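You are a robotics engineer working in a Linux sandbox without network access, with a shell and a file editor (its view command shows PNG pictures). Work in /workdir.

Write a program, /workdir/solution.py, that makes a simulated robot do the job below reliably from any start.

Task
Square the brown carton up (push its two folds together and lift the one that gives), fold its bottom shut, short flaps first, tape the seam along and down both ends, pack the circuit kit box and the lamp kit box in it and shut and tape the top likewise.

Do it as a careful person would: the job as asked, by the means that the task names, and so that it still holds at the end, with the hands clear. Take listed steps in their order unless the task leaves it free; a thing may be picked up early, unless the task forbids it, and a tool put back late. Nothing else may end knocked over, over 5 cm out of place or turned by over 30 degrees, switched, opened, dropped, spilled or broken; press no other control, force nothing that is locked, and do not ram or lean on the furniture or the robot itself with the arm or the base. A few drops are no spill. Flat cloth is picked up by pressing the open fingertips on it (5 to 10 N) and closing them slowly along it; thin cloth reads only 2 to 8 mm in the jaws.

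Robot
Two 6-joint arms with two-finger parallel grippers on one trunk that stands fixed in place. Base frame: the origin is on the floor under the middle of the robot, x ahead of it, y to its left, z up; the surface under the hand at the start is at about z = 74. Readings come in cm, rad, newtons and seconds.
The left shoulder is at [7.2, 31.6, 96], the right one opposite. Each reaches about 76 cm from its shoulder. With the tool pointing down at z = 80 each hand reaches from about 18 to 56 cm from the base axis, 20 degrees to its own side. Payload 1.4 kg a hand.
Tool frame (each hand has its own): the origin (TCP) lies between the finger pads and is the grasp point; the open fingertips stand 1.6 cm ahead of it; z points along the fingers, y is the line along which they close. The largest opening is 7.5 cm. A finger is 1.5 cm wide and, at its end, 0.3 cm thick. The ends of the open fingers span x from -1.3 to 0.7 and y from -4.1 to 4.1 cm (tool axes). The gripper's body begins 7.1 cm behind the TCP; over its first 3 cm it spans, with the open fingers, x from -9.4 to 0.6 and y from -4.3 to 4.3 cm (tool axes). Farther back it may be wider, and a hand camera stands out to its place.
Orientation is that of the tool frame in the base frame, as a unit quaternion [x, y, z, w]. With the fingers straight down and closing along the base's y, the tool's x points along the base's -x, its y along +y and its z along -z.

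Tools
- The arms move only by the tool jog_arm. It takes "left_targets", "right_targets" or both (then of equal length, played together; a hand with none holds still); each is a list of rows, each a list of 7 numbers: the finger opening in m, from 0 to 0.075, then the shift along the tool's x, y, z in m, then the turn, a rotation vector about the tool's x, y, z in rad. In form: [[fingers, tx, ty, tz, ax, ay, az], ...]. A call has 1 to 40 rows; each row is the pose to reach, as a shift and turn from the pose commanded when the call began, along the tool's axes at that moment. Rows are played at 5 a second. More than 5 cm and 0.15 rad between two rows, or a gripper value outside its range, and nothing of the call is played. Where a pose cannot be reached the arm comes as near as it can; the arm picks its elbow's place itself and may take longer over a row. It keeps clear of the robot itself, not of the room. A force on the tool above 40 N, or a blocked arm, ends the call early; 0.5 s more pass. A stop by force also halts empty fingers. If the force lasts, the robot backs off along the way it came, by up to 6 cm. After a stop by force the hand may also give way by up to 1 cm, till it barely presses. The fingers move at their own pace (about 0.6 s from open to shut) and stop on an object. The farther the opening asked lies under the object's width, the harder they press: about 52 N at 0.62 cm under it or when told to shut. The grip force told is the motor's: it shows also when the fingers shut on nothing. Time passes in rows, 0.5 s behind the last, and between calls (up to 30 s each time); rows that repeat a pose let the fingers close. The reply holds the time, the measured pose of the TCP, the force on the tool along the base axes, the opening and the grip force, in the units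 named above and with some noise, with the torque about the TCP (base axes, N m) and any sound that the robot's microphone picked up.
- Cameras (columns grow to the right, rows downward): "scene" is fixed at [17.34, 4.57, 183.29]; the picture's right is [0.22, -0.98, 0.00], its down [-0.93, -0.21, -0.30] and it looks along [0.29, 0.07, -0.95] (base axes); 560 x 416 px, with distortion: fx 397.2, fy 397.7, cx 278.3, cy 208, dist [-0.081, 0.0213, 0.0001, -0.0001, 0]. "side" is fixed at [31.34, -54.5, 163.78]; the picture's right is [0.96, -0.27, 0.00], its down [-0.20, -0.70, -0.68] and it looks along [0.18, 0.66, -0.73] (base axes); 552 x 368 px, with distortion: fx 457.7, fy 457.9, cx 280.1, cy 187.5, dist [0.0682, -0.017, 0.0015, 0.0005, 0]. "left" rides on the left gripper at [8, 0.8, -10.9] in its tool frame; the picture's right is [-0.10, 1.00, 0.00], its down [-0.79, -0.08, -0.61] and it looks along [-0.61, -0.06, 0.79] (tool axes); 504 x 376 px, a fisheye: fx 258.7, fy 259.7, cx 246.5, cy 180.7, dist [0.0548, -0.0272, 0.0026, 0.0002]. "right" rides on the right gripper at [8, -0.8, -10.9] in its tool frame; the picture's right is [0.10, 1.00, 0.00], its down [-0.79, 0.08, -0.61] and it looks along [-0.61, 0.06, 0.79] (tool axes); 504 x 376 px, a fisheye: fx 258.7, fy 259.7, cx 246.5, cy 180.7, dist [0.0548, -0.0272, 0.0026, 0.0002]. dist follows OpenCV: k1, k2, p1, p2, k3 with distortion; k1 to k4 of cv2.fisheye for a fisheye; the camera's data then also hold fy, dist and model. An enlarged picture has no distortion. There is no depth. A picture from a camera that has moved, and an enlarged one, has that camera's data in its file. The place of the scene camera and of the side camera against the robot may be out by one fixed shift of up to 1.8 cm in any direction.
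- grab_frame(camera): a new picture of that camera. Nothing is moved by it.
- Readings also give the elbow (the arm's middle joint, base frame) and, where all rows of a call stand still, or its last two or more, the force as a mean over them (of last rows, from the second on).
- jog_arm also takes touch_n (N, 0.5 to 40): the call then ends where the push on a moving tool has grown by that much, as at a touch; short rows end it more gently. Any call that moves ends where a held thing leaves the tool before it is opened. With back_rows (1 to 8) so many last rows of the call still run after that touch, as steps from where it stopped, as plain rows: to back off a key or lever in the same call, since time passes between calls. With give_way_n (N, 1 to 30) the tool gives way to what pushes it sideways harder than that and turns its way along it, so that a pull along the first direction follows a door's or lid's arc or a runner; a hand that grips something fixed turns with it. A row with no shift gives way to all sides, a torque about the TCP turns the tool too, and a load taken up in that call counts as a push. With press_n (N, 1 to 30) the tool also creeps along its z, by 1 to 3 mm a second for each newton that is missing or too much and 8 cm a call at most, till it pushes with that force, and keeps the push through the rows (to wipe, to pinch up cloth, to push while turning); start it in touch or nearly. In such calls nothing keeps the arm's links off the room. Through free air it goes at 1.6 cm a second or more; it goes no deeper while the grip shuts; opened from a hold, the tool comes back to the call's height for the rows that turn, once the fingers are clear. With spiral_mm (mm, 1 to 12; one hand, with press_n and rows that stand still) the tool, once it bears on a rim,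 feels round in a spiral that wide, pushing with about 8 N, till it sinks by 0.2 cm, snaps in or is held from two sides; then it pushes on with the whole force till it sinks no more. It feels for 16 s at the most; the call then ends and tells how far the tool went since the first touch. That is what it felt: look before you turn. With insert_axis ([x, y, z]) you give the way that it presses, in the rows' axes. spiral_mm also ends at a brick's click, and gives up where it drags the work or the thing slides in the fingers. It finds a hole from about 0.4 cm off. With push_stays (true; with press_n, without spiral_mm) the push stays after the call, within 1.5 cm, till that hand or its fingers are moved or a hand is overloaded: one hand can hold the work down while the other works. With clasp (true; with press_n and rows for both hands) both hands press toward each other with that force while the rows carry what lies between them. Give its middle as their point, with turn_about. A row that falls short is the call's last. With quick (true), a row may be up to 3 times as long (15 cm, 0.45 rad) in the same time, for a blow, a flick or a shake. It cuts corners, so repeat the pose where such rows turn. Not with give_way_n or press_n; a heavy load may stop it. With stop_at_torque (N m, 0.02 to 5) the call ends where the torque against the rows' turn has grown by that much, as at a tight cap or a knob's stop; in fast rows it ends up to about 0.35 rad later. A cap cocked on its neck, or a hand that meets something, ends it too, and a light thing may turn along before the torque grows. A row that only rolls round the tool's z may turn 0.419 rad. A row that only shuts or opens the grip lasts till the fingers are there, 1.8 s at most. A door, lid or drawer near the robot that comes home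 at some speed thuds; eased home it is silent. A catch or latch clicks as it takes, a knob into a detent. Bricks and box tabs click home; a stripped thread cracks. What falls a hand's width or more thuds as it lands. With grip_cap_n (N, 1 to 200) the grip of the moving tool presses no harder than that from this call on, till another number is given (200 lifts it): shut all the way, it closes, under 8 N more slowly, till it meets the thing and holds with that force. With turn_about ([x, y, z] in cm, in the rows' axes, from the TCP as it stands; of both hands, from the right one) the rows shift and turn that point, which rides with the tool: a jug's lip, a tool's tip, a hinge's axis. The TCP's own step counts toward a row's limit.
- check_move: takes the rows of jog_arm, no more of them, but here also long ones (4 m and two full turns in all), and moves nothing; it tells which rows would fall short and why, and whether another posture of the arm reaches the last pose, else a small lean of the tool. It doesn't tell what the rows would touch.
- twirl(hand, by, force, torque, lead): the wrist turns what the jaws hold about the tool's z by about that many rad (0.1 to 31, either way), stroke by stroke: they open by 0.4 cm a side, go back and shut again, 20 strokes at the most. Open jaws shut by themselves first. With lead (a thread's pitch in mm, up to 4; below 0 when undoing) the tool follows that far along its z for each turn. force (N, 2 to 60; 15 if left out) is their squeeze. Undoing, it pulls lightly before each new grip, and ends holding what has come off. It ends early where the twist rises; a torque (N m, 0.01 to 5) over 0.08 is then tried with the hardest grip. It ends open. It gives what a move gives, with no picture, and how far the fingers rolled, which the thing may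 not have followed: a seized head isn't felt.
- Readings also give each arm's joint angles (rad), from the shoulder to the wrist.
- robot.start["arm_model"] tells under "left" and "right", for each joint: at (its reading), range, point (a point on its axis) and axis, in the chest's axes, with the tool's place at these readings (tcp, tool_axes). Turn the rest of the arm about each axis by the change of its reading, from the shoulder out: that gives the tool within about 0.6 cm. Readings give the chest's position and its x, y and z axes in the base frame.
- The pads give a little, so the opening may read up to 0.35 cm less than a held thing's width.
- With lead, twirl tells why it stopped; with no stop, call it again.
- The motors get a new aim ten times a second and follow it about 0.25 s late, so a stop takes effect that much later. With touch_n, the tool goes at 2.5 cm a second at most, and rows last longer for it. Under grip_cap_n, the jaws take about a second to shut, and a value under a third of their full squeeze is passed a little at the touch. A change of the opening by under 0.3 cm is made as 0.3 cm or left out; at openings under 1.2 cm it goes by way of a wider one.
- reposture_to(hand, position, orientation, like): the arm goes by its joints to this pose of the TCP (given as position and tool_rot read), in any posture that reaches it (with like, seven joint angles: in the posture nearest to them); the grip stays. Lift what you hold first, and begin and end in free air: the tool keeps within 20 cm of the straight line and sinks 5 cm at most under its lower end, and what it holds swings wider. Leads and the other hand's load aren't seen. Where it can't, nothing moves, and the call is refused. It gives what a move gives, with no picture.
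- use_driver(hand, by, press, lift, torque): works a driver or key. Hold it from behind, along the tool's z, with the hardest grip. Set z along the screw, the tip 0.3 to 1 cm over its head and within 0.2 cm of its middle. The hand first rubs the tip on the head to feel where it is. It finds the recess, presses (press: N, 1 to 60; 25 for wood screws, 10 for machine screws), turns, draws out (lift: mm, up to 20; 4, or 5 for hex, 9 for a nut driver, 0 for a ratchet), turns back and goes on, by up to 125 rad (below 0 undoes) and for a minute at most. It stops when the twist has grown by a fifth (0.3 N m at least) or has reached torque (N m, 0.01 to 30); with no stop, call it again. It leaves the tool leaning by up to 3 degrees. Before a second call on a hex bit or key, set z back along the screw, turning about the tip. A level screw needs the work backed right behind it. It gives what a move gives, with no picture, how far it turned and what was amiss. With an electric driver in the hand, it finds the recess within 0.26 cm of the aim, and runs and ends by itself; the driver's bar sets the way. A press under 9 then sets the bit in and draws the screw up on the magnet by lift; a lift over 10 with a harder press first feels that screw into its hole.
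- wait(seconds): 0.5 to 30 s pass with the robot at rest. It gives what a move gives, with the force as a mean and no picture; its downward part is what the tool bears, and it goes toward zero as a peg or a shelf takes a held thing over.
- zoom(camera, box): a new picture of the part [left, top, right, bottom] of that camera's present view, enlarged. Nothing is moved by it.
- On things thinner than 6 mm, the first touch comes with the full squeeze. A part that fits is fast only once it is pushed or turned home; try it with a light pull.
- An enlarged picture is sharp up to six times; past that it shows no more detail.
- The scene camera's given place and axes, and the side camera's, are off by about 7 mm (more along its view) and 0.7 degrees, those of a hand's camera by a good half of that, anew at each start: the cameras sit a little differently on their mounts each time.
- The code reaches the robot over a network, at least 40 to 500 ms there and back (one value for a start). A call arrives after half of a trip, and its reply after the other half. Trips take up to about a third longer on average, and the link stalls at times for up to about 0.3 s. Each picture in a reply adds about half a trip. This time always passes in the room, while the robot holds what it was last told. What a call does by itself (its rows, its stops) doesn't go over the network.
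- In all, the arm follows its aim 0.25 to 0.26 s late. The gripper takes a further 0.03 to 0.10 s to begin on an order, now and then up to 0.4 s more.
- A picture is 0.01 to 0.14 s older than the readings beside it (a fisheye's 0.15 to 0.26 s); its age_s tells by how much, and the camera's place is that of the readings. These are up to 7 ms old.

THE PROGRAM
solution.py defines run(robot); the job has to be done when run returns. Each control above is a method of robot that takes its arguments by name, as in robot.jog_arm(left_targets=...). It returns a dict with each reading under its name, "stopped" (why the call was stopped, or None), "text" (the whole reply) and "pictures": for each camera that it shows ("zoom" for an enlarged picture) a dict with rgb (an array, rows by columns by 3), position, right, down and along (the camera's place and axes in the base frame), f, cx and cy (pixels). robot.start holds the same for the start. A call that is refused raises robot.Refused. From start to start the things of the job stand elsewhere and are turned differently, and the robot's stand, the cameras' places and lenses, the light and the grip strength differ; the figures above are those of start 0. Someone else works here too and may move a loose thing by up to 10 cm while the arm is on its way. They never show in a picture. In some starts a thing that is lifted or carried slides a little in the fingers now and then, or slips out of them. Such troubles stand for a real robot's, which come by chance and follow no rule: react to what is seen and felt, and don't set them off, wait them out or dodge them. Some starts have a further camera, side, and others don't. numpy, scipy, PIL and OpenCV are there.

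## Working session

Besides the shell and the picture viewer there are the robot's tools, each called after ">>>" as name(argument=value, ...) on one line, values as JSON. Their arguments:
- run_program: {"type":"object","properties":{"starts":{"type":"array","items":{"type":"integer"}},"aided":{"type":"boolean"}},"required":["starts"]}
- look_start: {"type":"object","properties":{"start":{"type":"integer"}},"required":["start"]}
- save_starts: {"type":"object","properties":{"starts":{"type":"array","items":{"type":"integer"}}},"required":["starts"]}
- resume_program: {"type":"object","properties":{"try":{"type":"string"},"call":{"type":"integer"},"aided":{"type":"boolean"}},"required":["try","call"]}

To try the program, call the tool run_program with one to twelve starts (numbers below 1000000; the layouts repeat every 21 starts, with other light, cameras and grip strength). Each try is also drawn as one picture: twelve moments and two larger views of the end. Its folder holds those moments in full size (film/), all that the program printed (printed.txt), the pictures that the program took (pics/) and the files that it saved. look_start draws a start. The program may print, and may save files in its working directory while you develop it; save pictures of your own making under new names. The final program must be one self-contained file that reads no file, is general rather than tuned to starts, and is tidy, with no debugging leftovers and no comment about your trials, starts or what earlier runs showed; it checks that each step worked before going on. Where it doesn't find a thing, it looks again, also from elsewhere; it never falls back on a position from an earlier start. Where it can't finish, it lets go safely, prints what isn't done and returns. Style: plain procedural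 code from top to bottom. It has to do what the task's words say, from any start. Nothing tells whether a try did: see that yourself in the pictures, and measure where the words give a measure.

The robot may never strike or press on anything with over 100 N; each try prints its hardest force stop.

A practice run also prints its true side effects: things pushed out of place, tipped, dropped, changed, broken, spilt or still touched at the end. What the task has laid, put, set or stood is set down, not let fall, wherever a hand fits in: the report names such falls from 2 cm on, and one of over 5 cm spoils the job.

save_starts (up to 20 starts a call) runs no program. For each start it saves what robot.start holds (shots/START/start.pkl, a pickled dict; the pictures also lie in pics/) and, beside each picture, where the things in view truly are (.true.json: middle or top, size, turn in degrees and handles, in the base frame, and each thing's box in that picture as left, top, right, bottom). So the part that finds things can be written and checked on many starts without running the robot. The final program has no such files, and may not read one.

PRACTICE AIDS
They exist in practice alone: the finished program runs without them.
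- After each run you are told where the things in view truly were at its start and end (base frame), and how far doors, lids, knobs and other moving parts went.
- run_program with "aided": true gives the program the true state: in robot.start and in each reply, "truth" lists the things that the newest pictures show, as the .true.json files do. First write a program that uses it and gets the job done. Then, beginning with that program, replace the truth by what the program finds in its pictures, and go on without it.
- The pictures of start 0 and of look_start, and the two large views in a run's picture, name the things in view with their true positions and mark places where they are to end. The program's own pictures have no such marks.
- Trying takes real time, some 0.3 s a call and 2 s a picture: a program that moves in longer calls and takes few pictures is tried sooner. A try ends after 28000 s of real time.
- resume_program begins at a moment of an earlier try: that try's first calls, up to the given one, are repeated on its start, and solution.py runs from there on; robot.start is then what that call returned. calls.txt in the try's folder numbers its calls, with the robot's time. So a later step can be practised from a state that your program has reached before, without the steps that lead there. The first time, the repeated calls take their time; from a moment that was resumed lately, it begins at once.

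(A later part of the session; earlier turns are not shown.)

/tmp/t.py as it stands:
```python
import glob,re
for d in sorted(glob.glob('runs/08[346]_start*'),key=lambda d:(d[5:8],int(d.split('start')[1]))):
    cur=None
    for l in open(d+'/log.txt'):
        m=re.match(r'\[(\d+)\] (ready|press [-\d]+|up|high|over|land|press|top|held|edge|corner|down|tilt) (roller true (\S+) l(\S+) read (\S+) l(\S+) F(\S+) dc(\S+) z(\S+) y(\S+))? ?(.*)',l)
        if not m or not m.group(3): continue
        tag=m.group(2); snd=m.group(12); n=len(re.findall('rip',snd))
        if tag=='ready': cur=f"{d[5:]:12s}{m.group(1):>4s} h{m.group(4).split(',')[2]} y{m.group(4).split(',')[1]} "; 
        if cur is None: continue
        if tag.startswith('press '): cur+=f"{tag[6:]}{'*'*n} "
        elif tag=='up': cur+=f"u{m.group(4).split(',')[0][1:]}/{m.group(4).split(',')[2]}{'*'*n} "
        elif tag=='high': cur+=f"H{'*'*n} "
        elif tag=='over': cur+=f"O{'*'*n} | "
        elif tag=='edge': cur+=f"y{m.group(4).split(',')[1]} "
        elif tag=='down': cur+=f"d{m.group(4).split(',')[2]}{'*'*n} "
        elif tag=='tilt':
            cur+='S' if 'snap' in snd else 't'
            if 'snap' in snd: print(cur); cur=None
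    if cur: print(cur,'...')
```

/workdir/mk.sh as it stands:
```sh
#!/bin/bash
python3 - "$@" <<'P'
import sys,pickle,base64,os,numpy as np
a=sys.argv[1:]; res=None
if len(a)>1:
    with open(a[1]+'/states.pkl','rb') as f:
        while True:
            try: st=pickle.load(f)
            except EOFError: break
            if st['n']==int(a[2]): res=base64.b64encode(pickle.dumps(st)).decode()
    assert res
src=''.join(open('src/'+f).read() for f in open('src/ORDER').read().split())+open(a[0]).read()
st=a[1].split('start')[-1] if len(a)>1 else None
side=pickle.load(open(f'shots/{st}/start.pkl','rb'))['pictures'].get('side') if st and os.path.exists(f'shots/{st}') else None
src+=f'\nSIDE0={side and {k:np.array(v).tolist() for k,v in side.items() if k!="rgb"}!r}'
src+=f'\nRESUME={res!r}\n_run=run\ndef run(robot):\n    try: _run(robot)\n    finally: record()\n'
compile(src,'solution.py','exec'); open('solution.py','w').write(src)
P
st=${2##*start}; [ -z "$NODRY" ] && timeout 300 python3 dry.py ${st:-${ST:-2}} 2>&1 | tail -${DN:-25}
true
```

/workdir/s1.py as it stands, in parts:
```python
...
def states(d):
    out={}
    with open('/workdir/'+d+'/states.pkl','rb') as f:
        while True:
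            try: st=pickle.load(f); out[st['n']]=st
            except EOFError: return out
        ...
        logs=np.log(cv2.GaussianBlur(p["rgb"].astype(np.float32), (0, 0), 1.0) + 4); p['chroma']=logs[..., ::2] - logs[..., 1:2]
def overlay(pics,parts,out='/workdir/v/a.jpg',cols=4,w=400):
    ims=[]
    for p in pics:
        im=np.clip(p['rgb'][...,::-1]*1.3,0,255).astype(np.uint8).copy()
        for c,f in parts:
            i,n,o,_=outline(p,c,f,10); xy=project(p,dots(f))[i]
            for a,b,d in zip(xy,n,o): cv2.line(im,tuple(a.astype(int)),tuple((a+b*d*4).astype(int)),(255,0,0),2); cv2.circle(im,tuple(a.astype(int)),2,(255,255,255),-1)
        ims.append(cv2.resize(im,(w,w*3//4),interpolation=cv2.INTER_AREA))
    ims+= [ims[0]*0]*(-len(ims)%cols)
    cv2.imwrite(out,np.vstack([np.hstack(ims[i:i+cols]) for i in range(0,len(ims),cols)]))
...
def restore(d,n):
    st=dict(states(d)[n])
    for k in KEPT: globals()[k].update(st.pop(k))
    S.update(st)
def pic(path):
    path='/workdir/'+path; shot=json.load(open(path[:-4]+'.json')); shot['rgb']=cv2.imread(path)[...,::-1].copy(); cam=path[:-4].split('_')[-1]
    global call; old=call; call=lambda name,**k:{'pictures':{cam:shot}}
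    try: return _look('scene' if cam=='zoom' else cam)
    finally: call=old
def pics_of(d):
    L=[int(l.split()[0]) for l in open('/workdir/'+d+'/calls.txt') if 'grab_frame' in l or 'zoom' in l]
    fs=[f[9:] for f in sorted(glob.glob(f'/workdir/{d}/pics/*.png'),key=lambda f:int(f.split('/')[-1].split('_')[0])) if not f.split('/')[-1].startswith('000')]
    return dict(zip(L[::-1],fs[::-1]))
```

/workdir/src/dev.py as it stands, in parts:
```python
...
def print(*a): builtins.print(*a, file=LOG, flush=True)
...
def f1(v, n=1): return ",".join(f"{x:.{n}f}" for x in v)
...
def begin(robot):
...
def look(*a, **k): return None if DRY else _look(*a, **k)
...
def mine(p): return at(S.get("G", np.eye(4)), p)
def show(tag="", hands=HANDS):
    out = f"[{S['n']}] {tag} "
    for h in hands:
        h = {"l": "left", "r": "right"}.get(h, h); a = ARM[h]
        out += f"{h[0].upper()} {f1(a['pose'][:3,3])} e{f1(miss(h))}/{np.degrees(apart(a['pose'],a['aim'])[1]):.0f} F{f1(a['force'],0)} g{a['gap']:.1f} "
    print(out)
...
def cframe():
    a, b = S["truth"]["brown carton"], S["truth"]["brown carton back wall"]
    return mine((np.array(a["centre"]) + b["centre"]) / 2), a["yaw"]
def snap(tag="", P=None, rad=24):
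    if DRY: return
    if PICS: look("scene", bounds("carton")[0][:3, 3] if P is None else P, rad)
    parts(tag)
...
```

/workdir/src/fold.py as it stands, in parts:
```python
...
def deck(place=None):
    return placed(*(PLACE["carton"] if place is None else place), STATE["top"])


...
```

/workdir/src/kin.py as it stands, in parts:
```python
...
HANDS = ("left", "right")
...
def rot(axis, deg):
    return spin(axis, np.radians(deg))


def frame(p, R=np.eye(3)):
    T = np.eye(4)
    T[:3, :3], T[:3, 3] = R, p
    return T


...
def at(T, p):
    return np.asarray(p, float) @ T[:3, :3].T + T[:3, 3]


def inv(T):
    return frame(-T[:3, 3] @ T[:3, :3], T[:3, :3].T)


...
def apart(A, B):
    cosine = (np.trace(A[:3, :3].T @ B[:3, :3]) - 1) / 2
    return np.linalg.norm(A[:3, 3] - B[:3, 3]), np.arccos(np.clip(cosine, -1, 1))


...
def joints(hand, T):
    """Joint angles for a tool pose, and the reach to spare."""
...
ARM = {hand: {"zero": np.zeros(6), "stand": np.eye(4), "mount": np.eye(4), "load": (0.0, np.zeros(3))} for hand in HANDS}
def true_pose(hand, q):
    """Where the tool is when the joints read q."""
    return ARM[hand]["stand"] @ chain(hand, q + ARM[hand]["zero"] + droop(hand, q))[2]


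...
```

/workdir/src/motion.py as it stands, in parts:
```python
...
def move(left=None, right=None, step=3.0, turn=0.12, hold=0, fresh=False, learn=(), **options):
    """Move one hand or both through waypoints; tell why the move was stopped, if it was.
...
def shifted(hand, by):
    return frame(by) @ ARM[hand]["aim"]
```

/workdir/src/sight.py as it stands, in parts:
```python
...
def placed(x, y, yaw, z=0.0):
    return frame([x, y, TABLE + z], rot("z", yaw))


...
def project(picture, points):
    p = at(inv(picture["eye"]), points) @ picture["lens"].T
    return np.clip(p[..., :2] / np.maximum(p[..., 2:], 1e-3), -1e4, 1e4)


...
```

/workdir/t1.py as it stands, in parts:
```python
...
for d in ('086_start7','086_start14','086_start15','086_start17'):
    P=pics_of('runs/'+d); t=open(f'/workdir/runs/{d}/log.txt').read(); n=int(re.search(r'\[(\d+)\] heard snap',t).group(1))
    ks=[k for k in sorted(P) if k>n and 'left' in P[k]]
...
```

```bash
cd /workdir && sed -i 's/press \[-\\d\]+/press [-\\d.]+/; s/cur+=f"{tag\[6:\]}{/cur+=f"{tag[6:-2]}{/' /tmp/t.py && cp /tmp/t.py tapes.py && python3 tapes.py | grep -E "^086|^084_start(9|11|13)|^083" | sed -E 's/u1[23]\.[0-9]\//u/g; s/_start/_/; s/ +/ /g'
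```

```text
083_0 217 h-3.5 y-0.4 4 7* u-2.3 u-0.8* u6.4/1.2* H O | y-1.1 -4 -7* d-3.5 d-5.3* tS
083_0 415 h-3.4 y-0.1 4* u-2.9 u-1.5* u7.8/0.9* H O | y0.2 -4 -7 -9* d-3.7* d-5.0* tS
083_2 132 h-3.9 y0.2 4 7 9 11* u-2.7* u-1.3* u7.3/1.2* H O | y-0.3 -4 -7 -9* d-3.3 d-4.8* tS
083_2 304 h-3.6 y-0.7 4 7* u-2.7 u-1.2* u7.3/0.9* H O | y-0.2 -4 -7* d-3.4* d-5.0* tS
083_3 148 h-3.9 y0.5 4 7 9 11* u-2.6 u-1.3* u7.0/1.2* H O | y-0.8 -4 -7* d-3.5 d-4.8* tS
083_3 319 h-3.6 y0.3 4 7* u-2.3 u-1.2* u8.0/1.0* H O | y0.3 -4 -7* d-3.3 d-4.3 tS
083_5 153 h-3.8 y0.3 4 7* u-2.3* u-0.7* u6.9/1.3* H O | y-0.6 -4 -7* d-4.0* d-5.6 tS
084_9 150 h-4.0 y0.2 4* u-3.1* u-1.6* u11.5/0.9* H O | y-0.8 -4 -7* d-3.9* d-5.1 tS
084_9 318 h-3.8 y-0.3 4 7* u-2.9 u-1.8* u7.7/0.9* H O | y0.1 -4 -7* d-3.8 d-5.2* tS
084_11 204 h-4.1 y-0.3 4 7* u-2.5* u-1.0* u7.4/1.2* H O | y-0.9 -4 -7* d-2.6 d-4.4* tS
084_11 375 h-3.5 y-0.9 4 7* u-2.7 u-1.0* u7.4/0.9* H O | y-0.7 -4 -7* d-2.9* d-4.5* tS
084_13 141 h-4.0 y0.1 4 7* u-2.6* u-1.6* u9.1/1.2* H O | y-0.7 -4 -7* d-2.9 d-5.0* tS
084_13 411 h-13.7 y15.0 4 7 9 11 13 u-13.7 u10.6/-13.5 u8.4/-13.6 H O | y38.7 -4 -7 ...
086_1 190 h-4.2 y-0.4 4 7 9 11* u-3.2* u-1.8* u-0.8 H* O | y-0.6 -4 -7* d1.2* d1.1 tttt ...
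086_7 149 h-4.5 y0.7 4 7 9 11 13 u-3.3* u-1.9* u-0.8 H* O | y-0.3 -4* d-3.5 d-5.2* tS
086_7 219 h-3.6 y0.1 4 7* u-2.8* u-1.6* u11.5/0.8* H O | y-0.8 -4 -7* d-3.4 d-5.1* tS
086_7 284 h-3.9 y0.7 4 7* u-1.7* u-1.1 u7.7/1.2* H O | y-0.7 -4 -7* d-3.3 d-5.0* tS
086_7 348 h-5.0 y0.3 4 7 9 11* u-3.7* u-2.6 u-1.3* H* O | y1.0 -4 -7 -9 -11 -13 d-1.7 d-2.8 tttt ...
086_8 171 h-9.3 y2.9 4 7 9 11 13 u19.2/-4.7 u19.4/-3.3 u19.9/-0.7 H O | ...
086_14 135 h-3.5 y0.5 4 7* u-2.0* u-0.9 u7.5/1.2* H O | y-0.1 -4 -7* d-2.8 d-4.4* tS
086_14 201 h-3.7 y0.0 4 7* u-2.4 u-1.1* u7.8/1.2* H O | y-0.8 -4 -7* d-2.9* d-4.5* tS
086_14 266 h-3.6 y0.5 4 7* u-2.3 u-1.0* u7.3/1.2* H O | y-0.5 -4 -7* d-2.9 d-4.7* tS
086_14 330 h-3.4 y0.5 4 7* u-2.4 u-1.1* u7.5/1.2* H O | y-0.6 -4 -7* d-3.2* d-4.4* tS
086_15 192 h-3.8 y-0.2 4 7* u-2.4 u-0.8* u7.8/1.2* H O | y-2.0 -4 -7* d-3.6 d-5.3* tS
086_15 259 h-3.9 y0.4 4 7* u-2.8 u-0.7* u11.4/0.8* H O | y-0.9 -4 -7* d-4.1* d-5.7 tS
086_15 338 h-3.6 y0.5 4 7* u-2.5 u-1.2* u8.2/1.3* H O | y-1.7 -4 -7 -9* d-3.5 d-5.3* tS
086_15 406 h-3.7 y0.8 4 7** u-2.5 u-1.2* u8.7/1.2* H O | y-1.0 -4 -7* d-3.6 d-5.6* tS
086_17 139 h-3.4 y-0.9 4 7* u-2.9* u-1.4* u11.8/0.9* H O | y-0.8 -4 -7* d-3.3 d-5.4* tS
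086_17 208 h-4.2 y-0.3 4 7* u-2.6 u-1.5* u11.6/0.9* H O | y-0.7 -4 -7* d-3.8 d-5.4* tS
086_17 278 h-4.4 y-0.7 4 7 9 11 13* u-3.4* u-2.1 u-1.0* H* O | y-1.0 -4 -7* d-4.0 d-5.5* tS
086_17 361 h-3.7 y-0.8 4 7* u-2.8 u-1.4* u11.7/0.9* H O | y-0.8 -4 -7* d-3.2 d-5.1* tS
086_19 227 h-3.9 y0.1 4* u-3.4* u-2.1 u-0.8* H* O | y-0.3 -4 -7* d-3.7 d-5.1* tS
086_20 244 h-4.1 y0.1 4* u-3.2* u-1.9* u-0.4 H* O | y-0.4 -4* d-3.5 d-5.8* tS
```

```bash
cd /workdir && cat > tr.py <<'E'
import sys,pickle,numpy as np
exec(open('/workdir/s1.py').read())
d='runs/'+sys.argv[1]; a,b=int(sys.argv[2]),int(sys.argv[3]); names=sys.argv[4:] or ['carton']
ST=states(d); calls={int(l.split()[0]):l.split()[3] for l in open('/workdir/'+d+'/calls.txt') if l[0].isdigit()}
for n in range(a,b+1):
    if n not in ST or calls.get(n) in('zoom','grab_frame'): continue
    st=ST[n]; S.update({k:v for k,v in st.items() if k not in KEPT}); A=st['ARM']; T=st.get('truth',{})
    out=f"{n} "
    for h in HANDS:
        if n-1 in ST and np.allclose(ST[n-1]['ARM'][h]['sent'],A[h]['sent']): continue
        z=A[h]['pose'][:3,2]
        out+=f"{h[0].upper()} {f1(A[h]['pose'][:3,3])} h{np.degrees(np.arctan2(z[1],z[0])):.0f} p{np.degrees(np.arcsin(-z[2])):.0f} e{f1(A[h]['pose'][:3,3]-A[h]['aim'][:3,3])} g{A[h]['gap']:.1f} "
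    for nm in names:
        if nm=='carton':
            c=T['brown carton']; out+=f"| c {f1(cframe()[0])} y{c['yaw']:.0f} t{c['tilt']} w{T['brown carton right wall']['now']:.0f} "
        else:
            t=next(v for k,v in T.items() if nm in k); out+=f"| {nm[:4]} {f1(mine(t['centre']))} y{t['yaw']:.0f} t{t.get('tilt')} "
    print(out)
E
python3 tr.py 086_start15 220 240 carton gun; grep -E "^\[22[0-9]\]" runs/086_start15/log.txt | cut -c1-140
```

```text
220 R 20.2,-13.9,103.3 h80 p9 e-0.0,-0.1,-0.0 g2.2 | c 45.9,-13.2,86.5 y-176 t90 w90 | gun 25.1,-13.5,101.9 y4 t90 
221 R 20.4,-13.8,103.4 h80 p9 e0.2,0.0,0.0 g2.2 | c 45.9,-13.2,86.5 y-176 t90 w90 | gun 25.2,-13.4,101.9 y4 t90 
222 R 20.7,-13.8,102.4 h80 p9 e0.3,0.0,0.1 g2.2 | c 46.3,-13.3,86.5 y-176 t90 w90 | gun 25.6,-13.3,100.9 y4 t90 
223 R 21.6,-13.8,101.5 h80 p10 e0.4,0.0,-0.3 g2.2 | c 46.3,-13.3,86.5 y-176 t90 w90 | gun 26.4,-13.3,99.7 y4 t90 
224 R 23.0,-13.7,102.9 h81 p10 e0.5,0.0,0.1 g2.2 | c 46.4,-13.3,86.5 y-176 t90 w90 | gun 27.6,-13.3,100.6 y5 t91 
225 R 24.5,-13.7,103.7 h83 p10 e0.6,0.0,0.0 g2.2 | c 46.7,-13.2,86.6 y-175 t90 w90 | gun 29.0,-13.2,101.1 y6 t91 
226 R 22.8,-13.7,112.6 h81 p10 e0.1,0.0,-0.0 g2.2 | c 46.7,-13.2,86.6 y-175 t90 w90 | gun 27.3,-13.4,110.5 y4 t90 
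227 R 28.2,-22.3,112.3 h56 p11 e0.2,-0.0,-0.3 g2.2 | c 46.7,-13.2,86.6 y-175 t90 w90 | gun 32.5,-24.1,110.2 y-21 t90 
228 L 49.0,3.4,100.8 h-55 p42 e0.6,0.1,-0.1 g0.0 | c 50.7,-10.2,86.6 y179 t90 w90 | gun 32.5,-24.1,110.2 y-21 t90 
229 R 51.3,-33.3,79.8 h9 p75 e0.1,-0.0,0.4 g2.2 | c 50.7,-10.2,86.6 y179 t90 w90 | gun 55.9,-31.0,79.4 y9 t1 
230 R 51.2,-33.3,79.3 h9 p75 e-0.1,0.0,-0.1 g2.2 | c 50.7,-10.2,86.6 y179 t90 w90 | gun 55.7,-31.0,78.9 y9 t1 
231 R 51.5,-33.3,77.1 h9 p74 e0.3,0.0,0.4 g2.2 | c 50.7,-10.2,86.6 y179 t90 w90 | gun 56.1,-30.9,76.9 y9 t0 
232 R 51.4,-33.3,77.0 h8 p74 e0.2,0.0,0.3 g2.2 | c 50.7,-10.2,86.6 y179 t90 w90 | gun 56.1,-30.9,76.9 y9 t1 
233 | c 50.7,-10.2,86.6 y179 t90 w90 | gun 56.1,-30.9,76.9 y9 t0 
234 R 51.4,-33.3,88.5 h9 p74 e0.2,0.0,-0.2 g5.0 | c 50.7,-10.2,86.6 y179 t90 w90 | gun 56.1,-30.9,76.9 y9 t0 
235 L 24.1,48.1,98.8 h-1 p84 e0.1,0.1,-0.2 g0.0 R 24.2,-48.1,99.0 h-3 p85 e0.2,-0.1,0.0 g0.0 | c 50.7,-10.2,86.6 y179 t90 w90 | gun 56.1,-30.9,76.9 y9 t0 
238 L 54.1,0.8,88.2 h-105 p21 e-0.2,0.4,0.3 g0.0 | c 50.7,-10.2,86.6 y179 t90 w90 | gun 56.1,-30.9,76.9 y9 t0 
240 L 35.0,-1.7,95.7 h-43 p41 e-0.0,0.4,-0.1 g0.0 | c 50.7,-10.2,86.6 y179 t90 w90 | gun 56.1,-30.9,76.9 y9 t0 
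[220] press -4.0 roller true 12.5,-0.9,-2.4 l54 read 12.4,0.2,-2.5 l54 F1,3,-4 dc-0.1,0.3 z86.5 y-176 
[221] press -7.0 roller true 12.5,-1.0,-2.5 l53 read 12.2,-0.0,-2.5 l54 F1,3,-2 dc-0.1,0.3 z86.5 y-176 rip
[222] down roller true 12.5,-1.1,-3.6 l53 read 11.9,0.0,-3.5 l54 F6,-1,-1 dc-0.4,0.4 z86.5 y-176 
[223] down roller true 12.6,-1.1,-5.3 l49 read 11.9,0.0,-5.2 l50 F7,2,-1 dc-0.4,0.4 z86.5 y-176 rip
[224] tilt roller true 12.7,-1.1,-5.0 l44 read 11.7,-0.1,-4.8 l46 F8,-2,-8 dc-0.5,0.4 z86.5 y-176 
[225] heard snap
[225] tilt roller true 12.6,-1.4,-4.9 l40 read 11.6,-0.3,-4.8 l41 F2,5,-3 dc-0.8,0.3 z86.6 y-175 snap
```

```bash
cd /workdir && cat > strips.py <<'E'
import sys,re
exec(open('/workdir/s1.py').read())
tiles=[]
for d in sys.argv[1:]:
    d=d.rstrip('/'); L=open('/workdir/'+d+'/log.txt').read().split('\n'); P=pics_of(d); ST=None; first=False
    for i,l in enumerate(L):
        if l.startswith('====') and 'tape' in l: first=True
        if first and l.startswith('  tape r') and len(l)>90:
            first=False
            n=int(next(m for m in (re.match(r'\[(\d+)\]',x) for x in L[i-1::-1]) if m).group(1))+1
            if n not in P: continue
            restore(d,n); p=pic(P[n])
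            s,y=np.mgrid[-13:13:.1,-9:9:.1]; xy=project(p,at(deck(),np.dstack([s,y,0*s]))).astype(np.float32)
            im=cv2.remap(p['rgb'],xy,None,cv2.INTER_LINEAR)[...,::-1].copy(); im=np.clip((im-np.median(im))*1.6+140,0,255).astype(np.uint8)
            for yy in (66,90,114): im[::8,yy]=(255,0,0)
            cv2.putText(im,d[5:].replace('_start','_')+('b' if S['top']>15 else 't'),(2,12),0,.45,(255,255,255),1); tiles.append(im)
cols=8; tiles+=[tiles[0]*0]*(-len(tiles)%cols)
cv2.imwrite('/workdir/v/a.jpg',np.vstack([np.hstack(tiles[i:i+cols]) for i in range(0,len(tiles),cols)]))
E
python3 strips.py runs/083_start* runs/084_start* runs/086_start*
```

```text
(no output)
```

View /workdir/v/a.jpg

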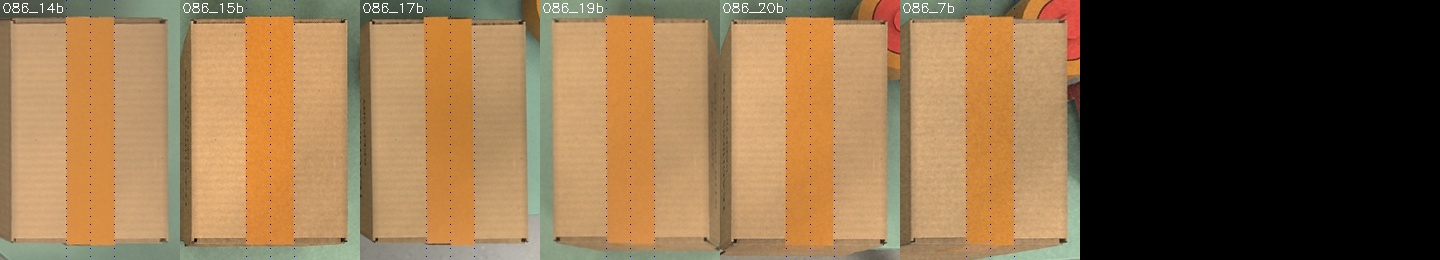

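```bash
cd /workdir && python3 tr.py 086_start15 211 219 carton | cut -c1-170; cat > /tmp/t.py <<'E'
exec(open('/workdir/s1.py').read())
ST=states('runs/086_start15')
for n in (214,215,216,217,221,225,227,228):
    a=ST[n]['ARM']['left']; restore('runs/086_start15',n); W=deck()
    print(n,f1(at(inv(W)@a['pose'],[-.3,0,1.6])),'aim',f1(at(inv(W)@a['aim'],[-.3,0,1.6])),'sent',f1(at(inv(W)@true_pose('left',joints('left',a['sent'])[0]),[-.3,0,1.6])),'trim',f1(np.degrees(a['trim'])),'F',f1(a['force']),'q',f1(np.degrees(a['q']),0),'ang',round(np.degrees(apart(a['pose'],a['aim'])[1])))
E
python3 /tmp/t.py
```

```text
211 R 27.8,-12.4,108.5 h81 p10 e-0.1,-0.0,-0.5 g2.2 | c 45.9,-12.0,86.6 y-176 t90 w90 
213 L 48.0,-10.5,94.3 h-59 p43 e-0.8,0.2,0.4 g0.0 | c 45.9,-12.0,86.6 y-176 t90 w90 
214 L 48.0,-10.7,91.5 h-61 p43 e-0.8,-0.0,-1.4 g0.0 | c 45.9,-12.9,86.6 y-176 t90 w90 
215 R 23.9,-12.4,108.0 h81 p10 e0.1,0.1,-0.4 g2.2 | c 45.9,-13.1,86.6 y-176 t90 w90 
216 R 19.7,-12.7,107.3 h81 p9 e-0.2,-0.1,-0.2 g2.2 | c 45.9,-13.2,86.5 y-176 t90 w90 
218 R 19.5,-13.7,104.7 h80 p9 e-0.1,0.2,-0.2 g2.2 | c 45.9,-13.2,86.5 y-176 t90 w90 
219 R 19.7,-13.9,103.3 h80 p9 e0.0,-0.1,-0.1 g2.2 | c 45.9,-13.2,86.5 y-176 t90 w90 
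214 -3.1,0.0,-1.5 aim -4.0,0.0,0.0 sent -1.8,-4.4,-7.6 trim 0.0,1.2,-0.6,-1.7,1.0,-0.6 F -5.8,4.7,21.7 q -33,42,78,20,-20,-78 ang 3
215 -3.2,0.2,-1.2 aim -4.0,0.0,0.0 sent -1.8,-4.4,-7.6 trim 0.0,1.2,-0.6,-1.7,1.0,-0.6 F -3.4,2.2,21.0 q -33,43,78,20,-20,-78 ang 3
216 -3.3,0.2,-1.2 aim -4.0,0.0,0.0 sent -1.8,-4.4,-7.6 trim 0.0,1.2,-0.6,-1.7,1.0,-0.6 F -5.0,3.6,21.1 q -33,43,78,20,-20,-79 ang 3
217 -3.3,-1.0,-1.2 aim -4.0,-1.2,0.0 sent -1.8,-5.6,-7.6 trim 0.0,1.2,-0.6,-1.7,1.0,-0.6 F -5.0,3.6,21.1 q -33,43,78,20,-20,-79 ang 3
221 -3.3,-0.9,-1.2 aim -4.0,-1.2,0.0 sent -1.8,-5.6,-7.6 trim 0.0,1.2,-0.6,-1.7,1.0,-0.6 F -3.8,2.9,21.7 q -33,43,78,19,-20,-79 ang 3
225 -3.9,-0.9,-1.0 aim -4.0,-1.2,0.0 sent -1.8,-5.6,-7.6 trim 0.0,1.2,-0.6,-1.7,1.0,-0.6 F -1.6,1.9,20.3 q -33,43,78,18,-19,-79 ang 2
227 -3.9,-0.9,-1.0 aim -4.0,-1.2,0.0 sent -1.8,-5.6,-7.6 trim 0.0,1.2,-0.6,-1.7,1.0,-0.6 F -1.5,1.0,19.8 q -33,43,78,18,-19,-79 ang 2
228 -4.7,-15.3,7.9 aim -4.0,-15.2,8.0 sent -4.0,-15.2,8.0 trim 0.0,0.0,0.0,0.0,0.0,0.0 F 5.6,-1.1,0.9 q -17,23,88,31,-27,-67 ang 2
```

```bash
cd /workdir && cat > e61.py <<'E'
def run(robot):
    begin(robot)
    R=deck()[:3,:3]
    for by in ((0,0,0.01),(0,0,2),(0,0,2),(0,-3,1.5),(0,-4,2),(0,-7,4)):
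        move(left=shifted("left", R@by), step=1, hold=2, fresh=True); show(str(by),"l"); snap()
        if by==(0,0,2): look("scene", ARM["left"]["pose"][:3,3], 14)
E
NODRY=1 ./mk.sh e61.py runs/086_start15 227
```

```text
(no output)
```

>>> resume_program(try="086_start15", call=227, aided=true)

```text
start 15: the program ran to its end; ended at 453 s after 8 calls; force stops 0; side effects: tape gun is still touched; picture: runs/089_start15/film.png
truly, at the start (base frame, cm): brown carton middle [48.8, 8.6, 74.2], turned -94.0 degrees; circuit kit box middle [54.5, 28.0, 77.2], turned 2.0 degrees; brown carton inside top [44.3, 8.9, 81.8], turned -94.0 degrees; lamp kit box middle [48.9, 42.4, 77.2], turned 40.0 degrees; brown carton back bottom flap middle [38.9, -5.8, 75.1], turned to 0.0 degrees (shut 90.0, open 0.0); brown carton right bottom flap middle [39.1, -9.3, 74.4], turned to -0.0 degrees (shut 90.0, open 0.0); brown carton front bottom flap middle [39.9, 9.2, 74.2], turned to 0.0 degrees (shut 90.0, open 0.0); brown carton left bottom flap middle [40.5, 12.7, 74.8], turned to 0.0 degrees (shut 90.0, open 0.0); brown carton back wall middle [47.8, -6.3, 75.1], turned to 178.0 degrees (shut 90.0, open 0.0); brown carton left wall middle [49.0, 12.1, 74.8], turned to 2.0 degrees (shut 90.0, open 0.0); brown carton back top flap middle [56.7, -6.9, 75.1], turned to 0.0 degrees (shut 90.0, open 0.0); brown carton front top flap middle [57.6, 8.1, 74.2], turned to 0.0 degrees (shut 90.0, open 0.0); brown carton left top flap middle [57.5, 11.6, 74.8], turned to 0.0 degrees (shut 90.0, open 0.0)
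truly, at the end (base frame, cm): brown carton middle [48.0, -2.3, 86.6], turned -177.0 degrees; circuit kit box middle [46.2, 54.7, 77.2], turned 7.0 degrees; brown carton inside top [48.4, -9.9, 91.1], turned -177.0 degrees; lamp kit box middle [48.9, 42.4, 77.2], turned 40.0 degrees; red tape gun middle [32.2, -23.2, 110.3], turned -21.0 degrees; brown carton front bottom flap middle [48.2, -6.1, 91.7], turned to 90.3 degrees (shut 90.0, open 0.0); brown carton left bottom flap middle [55.7, -9.6, 91.3], turned to 90.0 degrees (shut 90.0, open 0.0); brown carton right bottom flap middle [41.0, -10.3, 91.3], turned to 90.0 degrees (shut 90.0, open 0.0); brown carton back bottom flap middle [48.5, -13.8, 91.7], turned to 90.1 degrees (shut 90.0, open 0.0); brown carton left wall middle [59.5, -9.4, 86.6], turned to 89.9 degrees (shut 90.0, open 0.0); brown carton right wall middle [37.2, -10.5, 86.6], turned to 89.9 degrees (shut 90.0, open 0.0); brown carton front top flap middle [48.0, -2.2, 77.8], turned to -0.9 degrees (shut 90.0, open 0.0); brown carton back wall middle [48.7, -17.6, 86.6], turned to 90.1 degrees (shut 90.0, open 0.0); brown carton left top flap middle [59.5, -9.4, 78.2], turned to 0.2 degrees (shut 90.0, open 0.0); brown carton right top flap middle [37.2, -10.5, 78.2], turned to 0.0 degrees (shut 90.0, open 0.0); brown carton back top flap middle [48.7, -17.6, 77.8], turned to 1.0 degrees (shut 90.0, open 0.0)
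truly, parts that move: brown carton back bottom flap turns from 90 (shut) to 0 (open) degrees: 0 at the start, -2.3 to 90.3 on the way, 90.1 at the end; brown carton right bottom flap turns from 90 (shut) to 0 (open) degrees: -0 at the start, -0.1 to 124.9 on the way, 90 at the end; brown carton front bottom flap turns from 90 (shut) to 0 (open) degrees: 0 at the start, -2.1 to 90.3 on the way, 90.3 at the end; brown carton left bottom flap turns from 90 (shut) to 0 (open) degrees: 0 at the start, 0 to 121.9 on the way, 90 at the end; brown carton back wall turns from 90 (shut) to 0 (open) degrees: 178 at the start, 45 to 178 on the way, 90.1 at the end; brown carton left wall turns from 90 (shut) to 0 (open) degrees: 2 at the start, 2 to 135 on the way, 89.9 at the end; brown carton back top flap turns from 90 (shut) to 0 (open) degrees: 0 at the start, 0 to 10.2 on the way, 1 at the end; brown carton front top flap turns from 90 (shut) to 0 (open) degrees: 0 at the start, -7.7 to 3.3 on the way, -0.9 at the end
```

```bash
cd /workdir && cat $(ls -d runs/* | tail -1)/log.txt | cut -c1-130
```

```text
[228] (0, 0, 0.01) L 49.0,-11.2,93.3 e0.1,-0.5,0.4/2 F-2,1,-1 g0.0 
[228]  c 46.7,-12.8,86.8 y-176 t91 wall 90 90 b(lrfb) 90 90 90 90 t(lrfb) 0 0 -2 4
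[229] (0, 0, 2) L 48.9,-10.9,94.6 e0.1,-0.2,-0.3/1 F0,0,-4 g0.0 
[229]  c 47.0,-12.3,87.7 y-176 t92 wall 90 90 b(lrfb) 90 90 90 90 t(lrfb) 0 0 -1 1
[231] (0, 0, 2) L 48.9,-10.9,96.4 e0.1,-0.1,-0.5/1 F1,-0,-4 g0.0 
[231]  c 47.8,-12.0,89.1 y-176 t95 wall 90 90 b(lrfb) 90 90 90 90 t(lrfb) 0 - -1 1
[233] (0, -3, 1.5) L 49.2,-7.7,98.2 e0.5,-0.0,-0.2/1 F7,-4,-0 g0.0 
[233]  c 49.0,-11.3,86.6 y-177 t90 wall 90 90 b(lrfb) 90 90 90 90 t(lrfb) 0 - -1 1
[234] (0, -4, 2) L 49.2,-3.6,100.3 e0.6,0.1,-0.1/1 F6,-3,0 g0.0 
[234]  c 49.0,-11.3,86.6 y-177 t90 wall 90 90 b(lrfb) 90 90 90 90 t(lrfb) 0 - -1 1
[235] (0, -7, 4) L 48.7,3.4,104.1 e0.3,0.1,-0.3/1 F2,-1,-3 g0.0 
[235]  c 49.0,-11.3,86.6 y-177 t90 wall 90 90 b(lrfb) 90 90 90 90 t(lrfb) 0 - -1 1
```

```bash
cd /workdir && cat > /tmp/t.py <<'E'
import glob,re,sys
exec(open('/workdir/s1.py').read())
for d in sorted(glob.glob('/workdir/runs/08[346]_start*')):
    L=open(d+'/log.txt').read().split('\n'); d=d[9:]
    idx=[i for i,l in enumerate(L) if re.match(r'\[\d+\] over [LR] ',l)]
    if not idx: continue
    ST=states(d)
    for i in idx[:2]:
        n=int(re.match(r'\[(\d+)\]',L[i]).group(1)); hand={'L':'left','R':'right'}[L[i].split()[2]]
        name=ST[n]['ARM'][hand]['held']['name']; out=f"{d[5:].replace('_start','_')} {n} {hand[0]} {name[:4]} "
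        for k in range(n+1,n+9):
            st=ST[k]; S.update({a:b for a,b in st.items() if a not in KEPT}); C=placed(*ST[n]['PLACE']['carton']); c,y=cframe()
            V=placed(*c[:2],y); V=V if V[:3,0]@C[:3,0]>0 else V@frame([0,0,0],rot('z',180))
            t=S['truth'][name]; p=at(inv(V),mine(t['centre']))
            if k-n in (3,4,5,7,8): out+=f"| {p[1]:.1f},{p[2]-3.25:.1f} t{t['tilt']} dc{at(inv(C),c)[1]:.1f} "
        print(out,f"x{p[0]:.1f}",f"a{(t['yaw']-y+90)%180-90:.0f}")
E
python3 /tmp/t.py
```

```text
Traceback (most recent call last):
  File "/tmp/t.py", line 10, in <module>
    name=ST[n]['ARM'][hand]['held']['name']; out=f"{d[5:].replace('_start','_')} {n} {hand[0]} {name[:4]} "
         ~~~~~~~~~~~~~~~~~~~~~~~~~~^^^^^^^^
TypeError: tuple indices must be integers or slices, not str
```

```bash
cd /workdir && sed -i "s/name=ST\[n\]\['ARM'\]\[hand\]\['held'\]\['name'\];/name=ST[n]['ARM'][hand]['held']; name=name['name'] if isinstance(name,dict) else name[0];/" /tmp/t.py && cp /tmp/t.py packs.py && python3 packs.py; grep -A22 "^pack " runs/086_start19/log.txt | grep -v "\]  c " | cut -c1-140 | head -44
```

```text
083_0 306 l lamp | 1.5,3.7 t5 dc-0.1 | 3.7,1.5 t10 dc-0.1 | 3.8,1.2 t11 dc-0.1 | 4.0,0.8 t0 dc0.3 | 4.0,0.8 t0 dc0.3  x1.5 a-3
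083_0 353 l circ | -2.7,5.3 t7 dc-0.1 | -3.2,1.5 t8 dc-0.0 | -3.0,1.0 t7 dc0.0 | -2.1,0.8 t0 dc-0.1 | -2.1,0.8 t0 dc-0.1  x1.9 a1
083_2 223 l circ | 1.0,3.2 t4 dc0.1 | 3.0,1.0 t9 dc0.1 | 3.0,1.0 t9 dc0.1 | 3.4,0.8 t0 dc0.7 | 3.4,0.8 t0 dc0.7  x1.2 a0
083_2 243 l lamp | -3.4,4.3 t7 dc0.1 | -3.4,1.2 t8 dc0.1 | -3.4,1.0 t8 dc0.1 | -2.3,0.8 t0 dc-0.3 | -2.3,0.8 t0 dc-0.3  x1.1 a2
083_3 238 l circ | 1.0,3.5 t4 dc0.1 | 3.4,1.2 t10 dc0.1 | 3.5,1.0 t10 dc0.1 | 3.6,0.8 t0 dc0.5 | 3.6,0.8 t0 dc0.5  x1.1 a-3
083_3 258 l lamp | -3.2,4.5 t7 dc0.2 | -3.3,1.0 t7 dc0.2 | -3.3,1.0 t8 dc0.2 | -2.5,0.8 t0 dc0.0 | -2.5,0.8 t0 dc0.0  x0.6 a4
083_5 240 l circ | 1.1,3.2 t4 dc-0.1 | 3.3,1.0 t9 dc-0.1 | 3.3,1.0 t9 dc0.1 | 3.3,0.8 t0 dc0.8 | 3.3,0.8 t0 dc0.8  x1.3 a-2
084_11 291 l circ | 1.1,3.2 t4 dc0.1 | 3.2,1.0 t8 dc0.1 | 3.2,1.0 t9 dc0.1 | 3.8,0.8 t0 dc0.6 | 3.8,0.8 t0 dc0.6  x0.9 a-2
084_11 313 l lamp | -3.2,4.5 t7 dc0.1 | -3.2,1.2 t8 dc0.1 | -3.3,1.0 t8 dc0.1 | -2.2,0.8 t0 dc-0.1 | -2.2,0.8 t0 dc-0.1  x1.3 a2
084_13 228 l lamp | 0.6,3.5 t4 dc0.3 | 2.7,1.0 t8 dc0.3 | 2.7,1.0 t9 dc0.3 | 3.5,0.8 t0 dc0.6 | 3.5,0.8 t0 dc0.6  x1.1 a0
084_13 249 l circ | -3.0,4.5 t7 dc0.0 | -3.1,1.2 t7 dc0.0 | -3.2,1.0 t8 dc0.0 | -2.5,0.8 t0 dc-0.2 | -2.5,0.8 t0 dc-0.2  x1.2 a3
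084_9 237 l circ | 1.0,3.5 t4 dc0.0 | 3.2,1.0 t9 dc0.0 | 3.3,1.0 t9 dc0.0 | 3.5,0.8 t0 dc0.7 | 3.5,0.8 t0 dc0.7  x1.0 a0
084_9 257 l lamp | -3.3,4.5 t8 dc-0.0 | -3.3,1.0 t7 dc-0.0 | -3.3,1.0 t7 dc-0.0 | -2.4,0.8 t0 dc-0.2 | -2.4,0.8 t0 dc-0.2  x0.7 a4
086_19 314 l lamp | 1.1,3.5 t3 dc0.0 | 3.4,1.0 t9 dc0.0 | 3.4,1.0 t9 dc0.0 | 3.4,0.8 t0 dc0.5 | 3.4,0.8 t0 dc0.5  x1.0 a-2
086_19 351 l circ | -0.7,7.2 t6 dc-2.1 | -0.7,7.3 t4 dc-2.1 | -0.7,7.2 t4 dc-2.1 | 3.0,20.0 t23 dc-2.1 | -21.5,24.0 t18 dc-2.1  x-53.3 a-84
086_20 333 l lamp | 1.1,3.7 t3 dc-0.0 | 3.0,1.0 t8 dc-0.0 | 3.2,1.0 t8 dc0.1 | 3.8,0.8 t0 dc0.5 | 3.8,0.8 t0 dc0.5  x0.7 a-2
086_20 369 l circ | -1.3,7.2 t5 dc-1.3 | -1.4,7.3 t4 dc-1.3 | -1.3,7.2 t3 dc-1.3 | 2.1,19.5 t22 dc-1.3 | -27.2,23.8 t15 dc-1.3  x-44.8 a-83
pack lamp kit box left 78 margin 12 [('l', 88, 5), ('l', 78, 12), ('l', 68, 12), ('r', 88, 12), ('r', 78, 12), ('r', 68, 12)]
  confirm lamp kit box -0.00,-0.03,0.16 None
[312] gripped L 48.9,34.9,77.8 e0.1,0.0,-0.1/0 F1,1,2 g4.7 
[314] over L 42.2,-6.5,98.1 e0.0,-0.0,0.1/0 F-3,3,-0 g4.7 
[315] in L 40.9,-6.6,90.3 e0.2,-0.2,-0.0/2 F-7,9,-4 g4.7 
[316] in L 40.7,-6.4,85.4 e0.0,0.0,0.1/0 F-7,7,-3 g4.7 
[317] in L 41.4,-6.5,81.3 e-0.3,0.0,-0.0/1 F-2,0,0 g4.7 
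[318] in L 43.6,-6.6,78.9 e-0.1,0.1,0.0/0 F5,-6,4 g4.7 
[320] let go L 43.8,-6.6,78.4 e0.0,0.1,0.0/0 F-4,4,3 g6.2 
flaps 40.9,-3.9,-95.9,-2.3,0.0 0.09,0.07,0.49,1.05,10.00 0.95
  inside lamp kit box 345 -6.5,8.5,1.0,6.0
flaps 40.9,-3.9,-95.9,-2.2,4.6 0.08,0.08,0.46,1.04,3.69 0.95
pack circuit kit box left 68 margin -4 [('l', 88, 4), ('l', 78, 11), ('l', 68, 12), ('r', 88, 12), ('r', 78, 12), ('r', 68, 12)]
shift circuit kit box left 60.1,26.8,46.9 -> 57.0,27.0,46.6 margin 18 h 2.5 p 55
  confirm circuit kit box -0.21,0.20,2.32 None
[334] gripped L 59.9,27.2,77.7 e-0.0,0.2,-0.2/0 F7,-3,1 g4.8 
[335] carried L 56.8,27.0,79.2 e-0.2,0.0,0.1/1 F-1,-0,-0 g4.8 
flaps 40.9,-3.9,-95.9,-2.3,4.7 0.08,0.08,0.47,1.03,4.31 0.96
pack circuit kit box left 68 margin 12 [('l', 88, 4), ('l', 78, 11), ('l', 68, 12), ('r', 88, 12), ('r', 78, 12), ('r', 68, 12)]
  confirm circuit kit box 0.02,0.00,-0.24 0.08,0.32,-0.07
[349] gripped L 59.4,29.6,78.1 e0.2,0.1,0.2/0 F0,-0,1 g4.7 
[351] over L 42.5,-8.0,98.0 e-0.1,0.1,-0.0/0 F7,-8,0 g4.7 
[352] in L 39.9,-8.1,90.9 e0.4,-0.3,0.6/2 F-7,7,-5 g4.7 
[353] in L 38.0,-7.7,86.3 e0.1,-0.1,0.0/0 F-8,7,-4 g4.7 
[354] in L 37.4,-7.6,84.3 e-0.3,0.0,2.0/1 F-4,6,27 g4.7 
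[355] ** circuit kit box slid in hand -0.4,-0.0,-1.7 tilt 4
[355] STOP stopped in row 4 (left hand): the force on the tool passed its limit at 42 N (the readings are from after the stop); the commande
[355] in L 37.5,-8.1,84.0 e0.0,0.0,0.0/0 F-6,7,7 g4.8 
[356] STOP stopped in row 11 (left hand): the force on the tool passed its limit at 42 N (the readings are from after the stop); the command
[357] let go L 37.6,-7.8,83.1 e0.0,0.5,-0.3/2 F-4,6,6 g6.2 
[358] ** circuit kit box moved 3.8,-0.9,13.1 tilt 23
[359] ** circuit kit box moved -19.3,53.5,4.0 tilt 18
resync left 0.2,0.4,0.5
flaps 38.5,-7.2,-94.5,-2.0,-1.7 0.16,0.08,0.50,1.45,1.42 0.89
```

```bash
cd /workdir && python3 tr.py 086_start19 349 355 carton circuit; python3 tr.py 086_start20 367 373 carton circuit; grep -E "^\[35[1-4]\]  c" runs/086_start19/log.txt; grep -E "^pack" runs/08[346]_start*/log.txt | cut -c6-70 | grep -v "margin -" | tr '\n' ';' | sed 's/\/log.txt:pack//g; s/ kit box//g; s/_start/_/g; s/ \[([^;]*;/; /g'
```

```text
349 | c 40.9,-4.2,79.2 y84 t90 w90 | circ 56.5,26.9,77.2 y45 t0 
350 L 42.3,-7.8,98.5 h-50 p59 e-0.2,0.2,-0.5 g4.7 | c 38.5,-7.6,79.2 y86 t90 w90 | circ 42.9,-5.0,97.6 y-95 t22 
351 L 42.5,-8.0,98.0 h-50 p58 e-0.1,0.1,-0.0 g4.7 | c 38.5,-7.6,79.2 y86 t90 w90 | circ 43.2,-5.2,97.1 y-96 t24 
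352 L 39.9,-8.1,90.9 h-81 p66 e0.4,-0.3,0.6 g4.7 | c 38.5,-7.6,79.2 y86 t90 w90 | circ 40.3,-5.4,90.0 y-98 t7 
353 L 38.0,-7.7,86.3 h-105 p68 e0.1,-0.1,0.0 g4.7 | c 38.5,-7.6,79.2 y86 t90 w90 | circ 38.1,-5.0,85.5 y-96 t4 
354 L 37.4,-7.6,84.3 h-114 p66 e-0.3,0.0,2.0 g4.7 | c 38.5,-7.6,79.2 y86 t90 w90 | circ 37.9,-4.8,84.5 y-96 t6 
355 L 37.5,-8.1,84.0 h-111 p64 e0.0,0.0,0.0 g4.8 | c 38.5,-7.6,79.2 y86 t90 w90 | circ 37.9,-5.0,84.6 y-95 t4 
367 | c 46.4,1.8,79.2 y85 t90 w90 | circ 57.1,30.1,77.2 y1 t0 
368 L 47.8,-2.1,98.7 h-50 p59 e-0.3,0.2,-0.3 g4.7 | c 44.7,0.4,79.2 y85 t90 w90 | circ 48.3,0.3,97.8 y-94 t23 
369 L 48.0,-2.4,97.9 h-50 p58 e-0.1,-0.0,-0.1 g4.7 | c 44.7,0.4,79.2 y85 t90 w90 | circ 48.6,0.2,97.1 y-95 t24 
370 L 45.5,-2.2,90.8 h-80 p67 e0.5,-0.2,0.5 g4.7 | c 44.9,0.4,79.2 y85 t90 w90 | circ 46.0,0.5,90.2 y-95 t8 
371 L 43.6,-1.9,86.3 h-105 p68 e0.1,0.0,-0.0 g4.7 | c 44.9,0.4,79.2 y85 t90 w90 | circ 43.8,0.8,85.7 y-95 t5 
372 L 43.0,-1.9,84.4 h-111 p66 e-0.2,0.0,2.1 g4.7 | c 44.9,0.4,79.2 y85 t90 w90 | circ 43.6,0.8,84.5 y-94 t5 
373 L 43.2,-2.2,84.5 h-110 p65 e0.0,0.0,0.0 g4.8 | c 44.9,0.4,79.2 y85 t90 w90 | circ 43.5,0.7,84.6 y-93 t4 
[351]  c 38.5,-7.6,79.2 y86 t90 wall - 90 b(lrfb) - - 90 90 t(lrfb) 0 2 -1 0
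[352]  c 38.5,-7.6,79.2 y86 t90 wall - 90 b(lrfb) - - 90 90 t(lrfb) 0 2 -1 0
[353]  c 38.5,-7.6,79.2 y86 t90 wall - 90 b(lrfb) - - 90 90 t(lrfb) 0 2 -1 0
[354]  c 38.5,-7.6,79.2 y86 t90 wall - 90 b(lrfb) - - 90 90 t(lrfb) 0 1 -1 0
083_0 lamp left 68 margin 12; 083_0 circuit left 68 margin 12; 083_0 circuit left 68 margin 12; 083_0 circuit left 68 margin 12; 083_2 circuit left 78 margin 12; 083_2 lamp left 68 margin 12; 083_3 circuit left 78 margin 12; 083_3 lamp left 68 margin 12; 083_5 circuit left 68 margin 12; 083_5 lamp left 68 margin 8; 083_5 lamp left 68 margin 8; 083_5 lamp left 68 margin 8; 083_5 lamp left 68 margin 8; 083_5 lamp left 68 margin 8; 083_5 lamp left 68 margin 8; 083_5 lamp left 68 margin 8; 083_5 lamp left 68 margin 8; 083_5 lamp left 68 margin 8; 083_5 lamp left 68 margin 8; 083_5 lamp left 68 margin 8; 084_11 circuit left 78 margin 12; 084_11 lamp left 78 margin 12; 084_13 lamp left 78 margin 12; 084_13 circuit left 78 margin 12; 084_9 circuit left 78 margin 12; 084_9 lamp left 78 margin 12; 086_19 lamp left 78 margin 12; 086_19 circuit left 68 margin 12; 086_20 lamp left 68 margin 12; 086_20 circuit left 68 margin 12; 
```

```bash
cd /workdir && python3 tr.py 086_start1 52 66 lamp circuit | cut -c1-190; echo; python3 tr.py 086_start19 19 23 circuit | cut -c1-190; echo; python3 tr.py 086_start20 74 79 lamp | cut -c1-190;  grep -h "\*\*" runs/086_start{7,12,14,15,16,17,18}/log.txt | cut -c1-70 | head -30
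```

```text
52 L 45.1,36.1,84.4 h9 p85 e0.1,0.1,-0.4 g7.3 | lamp 47.4,24.9,77.2 y20 t0 | circ 44.5,35.5,77.2 y-171 t0 
53 L 24.0,48.2,98.7 h5 p85 e-0.0,0.2,-0.3 g0.0 | lamp 47.4,24.9,77.2 y20 t0 | circ 44.5,35.5,77.2 y-171 t0 
56 L 37.8,-8.4,80.2 h-50 p48 e0.0,0.1,0.0 g0.0 R 67.3,-23.2,80.1 h7 p49 e-0.3,0.2,-0.1 g0.0 | lamp 48.2,16.3,77.2 y16 t0 | circ 44.5,35.5,77.2 y-171 t0 
58 L 37.6,-8.5,76.7 h-50 p49 e-0.2,0.1,-0.0 g0.0 R 67.5,-23.2,76.7 h7 p48 e-0.2,0.2,-0.0 g0.0 | lamp 48.2,16.3,77.2 y16 t0 | circ 44.5,35.5,77.2 y-171 t0 
59 L 37.7,-8.5,75.8 h-50 p48 e-0.1,0.1,-0.2 g0.0 R 67.5,-23.2,76.1 h7 p48 e-0.1,0.2,0.1 g0.0 | lamp 48.2,16.3,77.2 y16 t0 | circ 44.5,35.5,77.2 y-171 t0 
60 L 38.4,-7.2,76.0 h-51 p47 e-0.1,-0.6,0.0 g0.0 R 67.5,-23.6,76.0 h6 p47 e0.4,0.1,0.1 g0.0 | lamp 48.2,16.3,77.2 y16 t0 | circ 44.5,35.5,77.2 y-171 t0 
61 L 39.2,-4.5,75.9 h-46 p49 e-0.1,0.2,-0.1 g0.0 R 66.6,-24.0,76.2 h5 p47 e0.1,0.0,0.2 g0.0 | lamp 48.2,16.3,77.2 y16 t0 | circ 44.5,35.5,77.2 y-171 t0 
62 L 39.9,-3.1,75.9 h-44 p48 e-0.2,-0.2,-0.1 g0.0 R 66.1,-24.4,76.2 h4 p48 e0.3,-0.1,0.2 g0.0 | lamp 48.2,16.3,77.2 y16 t0 | circ 44.5,35.5,77.2 y-171 t0 
63 L 40.0,-2.8,75.9 h-44 p48 e-0.1,0.1,-0.1 g0.0 R 65.9,-24.6,76.2 h4 p48 e0.1,-0.2,0.2 g0.0 | lamp 48.2,16.3,77.2 y16 t0 | circ 44.5,35.5,77.2 y-171 t0 
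64 R 65.8,-24.6,76.2 h4 p48 e0.0,-0.2,0.2 g0.0 | lamp 48.2,16.3,77.2 y16 t0 | circ 44.5,35.5,77.2 y-171 t0 
65 L 40.2,-2.9,81.0 h-43 p48 e0.1,0.1,-0.2 g0.0 R 65.8,-24.4,80.8 h5 p48 e0.0,-0.0,-0.4 g0.0 | lamp 48.2,16.3,77.2 y16 t0 | circ 44.5,35.5,77.2 y-171 t0 
66 L 24.0,47.9,99.0 h-2 p85 e-0.0,-0.1,-0.0 g0.0 R 24.0,-48.1,98.9 h-5 p85 e-0.0,-0.1,-0.1 g0.0 | lamp 48.2,16.3,77.2 y16 t0 | circ 44.5,35.5,77.2 y-171 t0 

21 L 54.8,29.8,89.6 h20 p41 e-0.2,-0.2,-0.4 g0.0 R 27.2,-17.1,90.1 h-15 p60 e0.2,-0.1,0.1 g0.0 | circ 58.1,19.2,77.2 y-11 t0 

77 L 45.6,18.1,80.0 h-16 p48 e-0.3,0.2,-0.2 g0.0 R 51.7,-10.4,80.4 h23 p49 e-0.1,-0.2,0.2 g0.0 | lamp 53.5,43.1,77.2 y-95 t0 
79 L 45.7,18.0,76.6 h-16 p49 e-0.1,0.1,-0.1 g0.0 R 51.8,-10.4,76.9 h23 p48 e-0.0,-0.2,0.2 g0.0 | lamp 53.5,43.1,77.2 y-95 t0 
[373] ** tape gun slid in hand -1.3,0.2,-0.3 tilt 89
[394] ** tape gun slid in hand 2.1,-5.7,4.5 tilt 0
[357] ** tape gun slid in hand 0.2,0.6,-1.1 tilt 91
[367] ** tape gun slid in hand -0.3,-0.7,1.2 tilt 1
[47] ** circuit kit box moved 1.0,1.1,0.0 tilt 0
[48] ** circuit kit box moved 1.6,1.7,0.0 tilt 0
[49] ** circuit kit box moved 1.5,1.4,0.0 tilt 0
[83] ** circuit kit box moved 1.9,-1.0,0.0 tilt 0
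[84] ** circuit kit box moved 1.9,-2.3,0.0 tilt 0
[85] ** circuit kit box moved 0.9,-1.4,0.0 tilt 0
[120] ** circuit kit box moved 0.9,-0.5,0.0 tilt 0
[154] ** lamp kit box moved 0.9,0.5,0.0 tilt 0
[155] ** circuit kit box moved 0.8,-0.7,0.0 tilt 0
[237] ** circuit kit box moved 0.3,2.2,0.0 tilt 0
```

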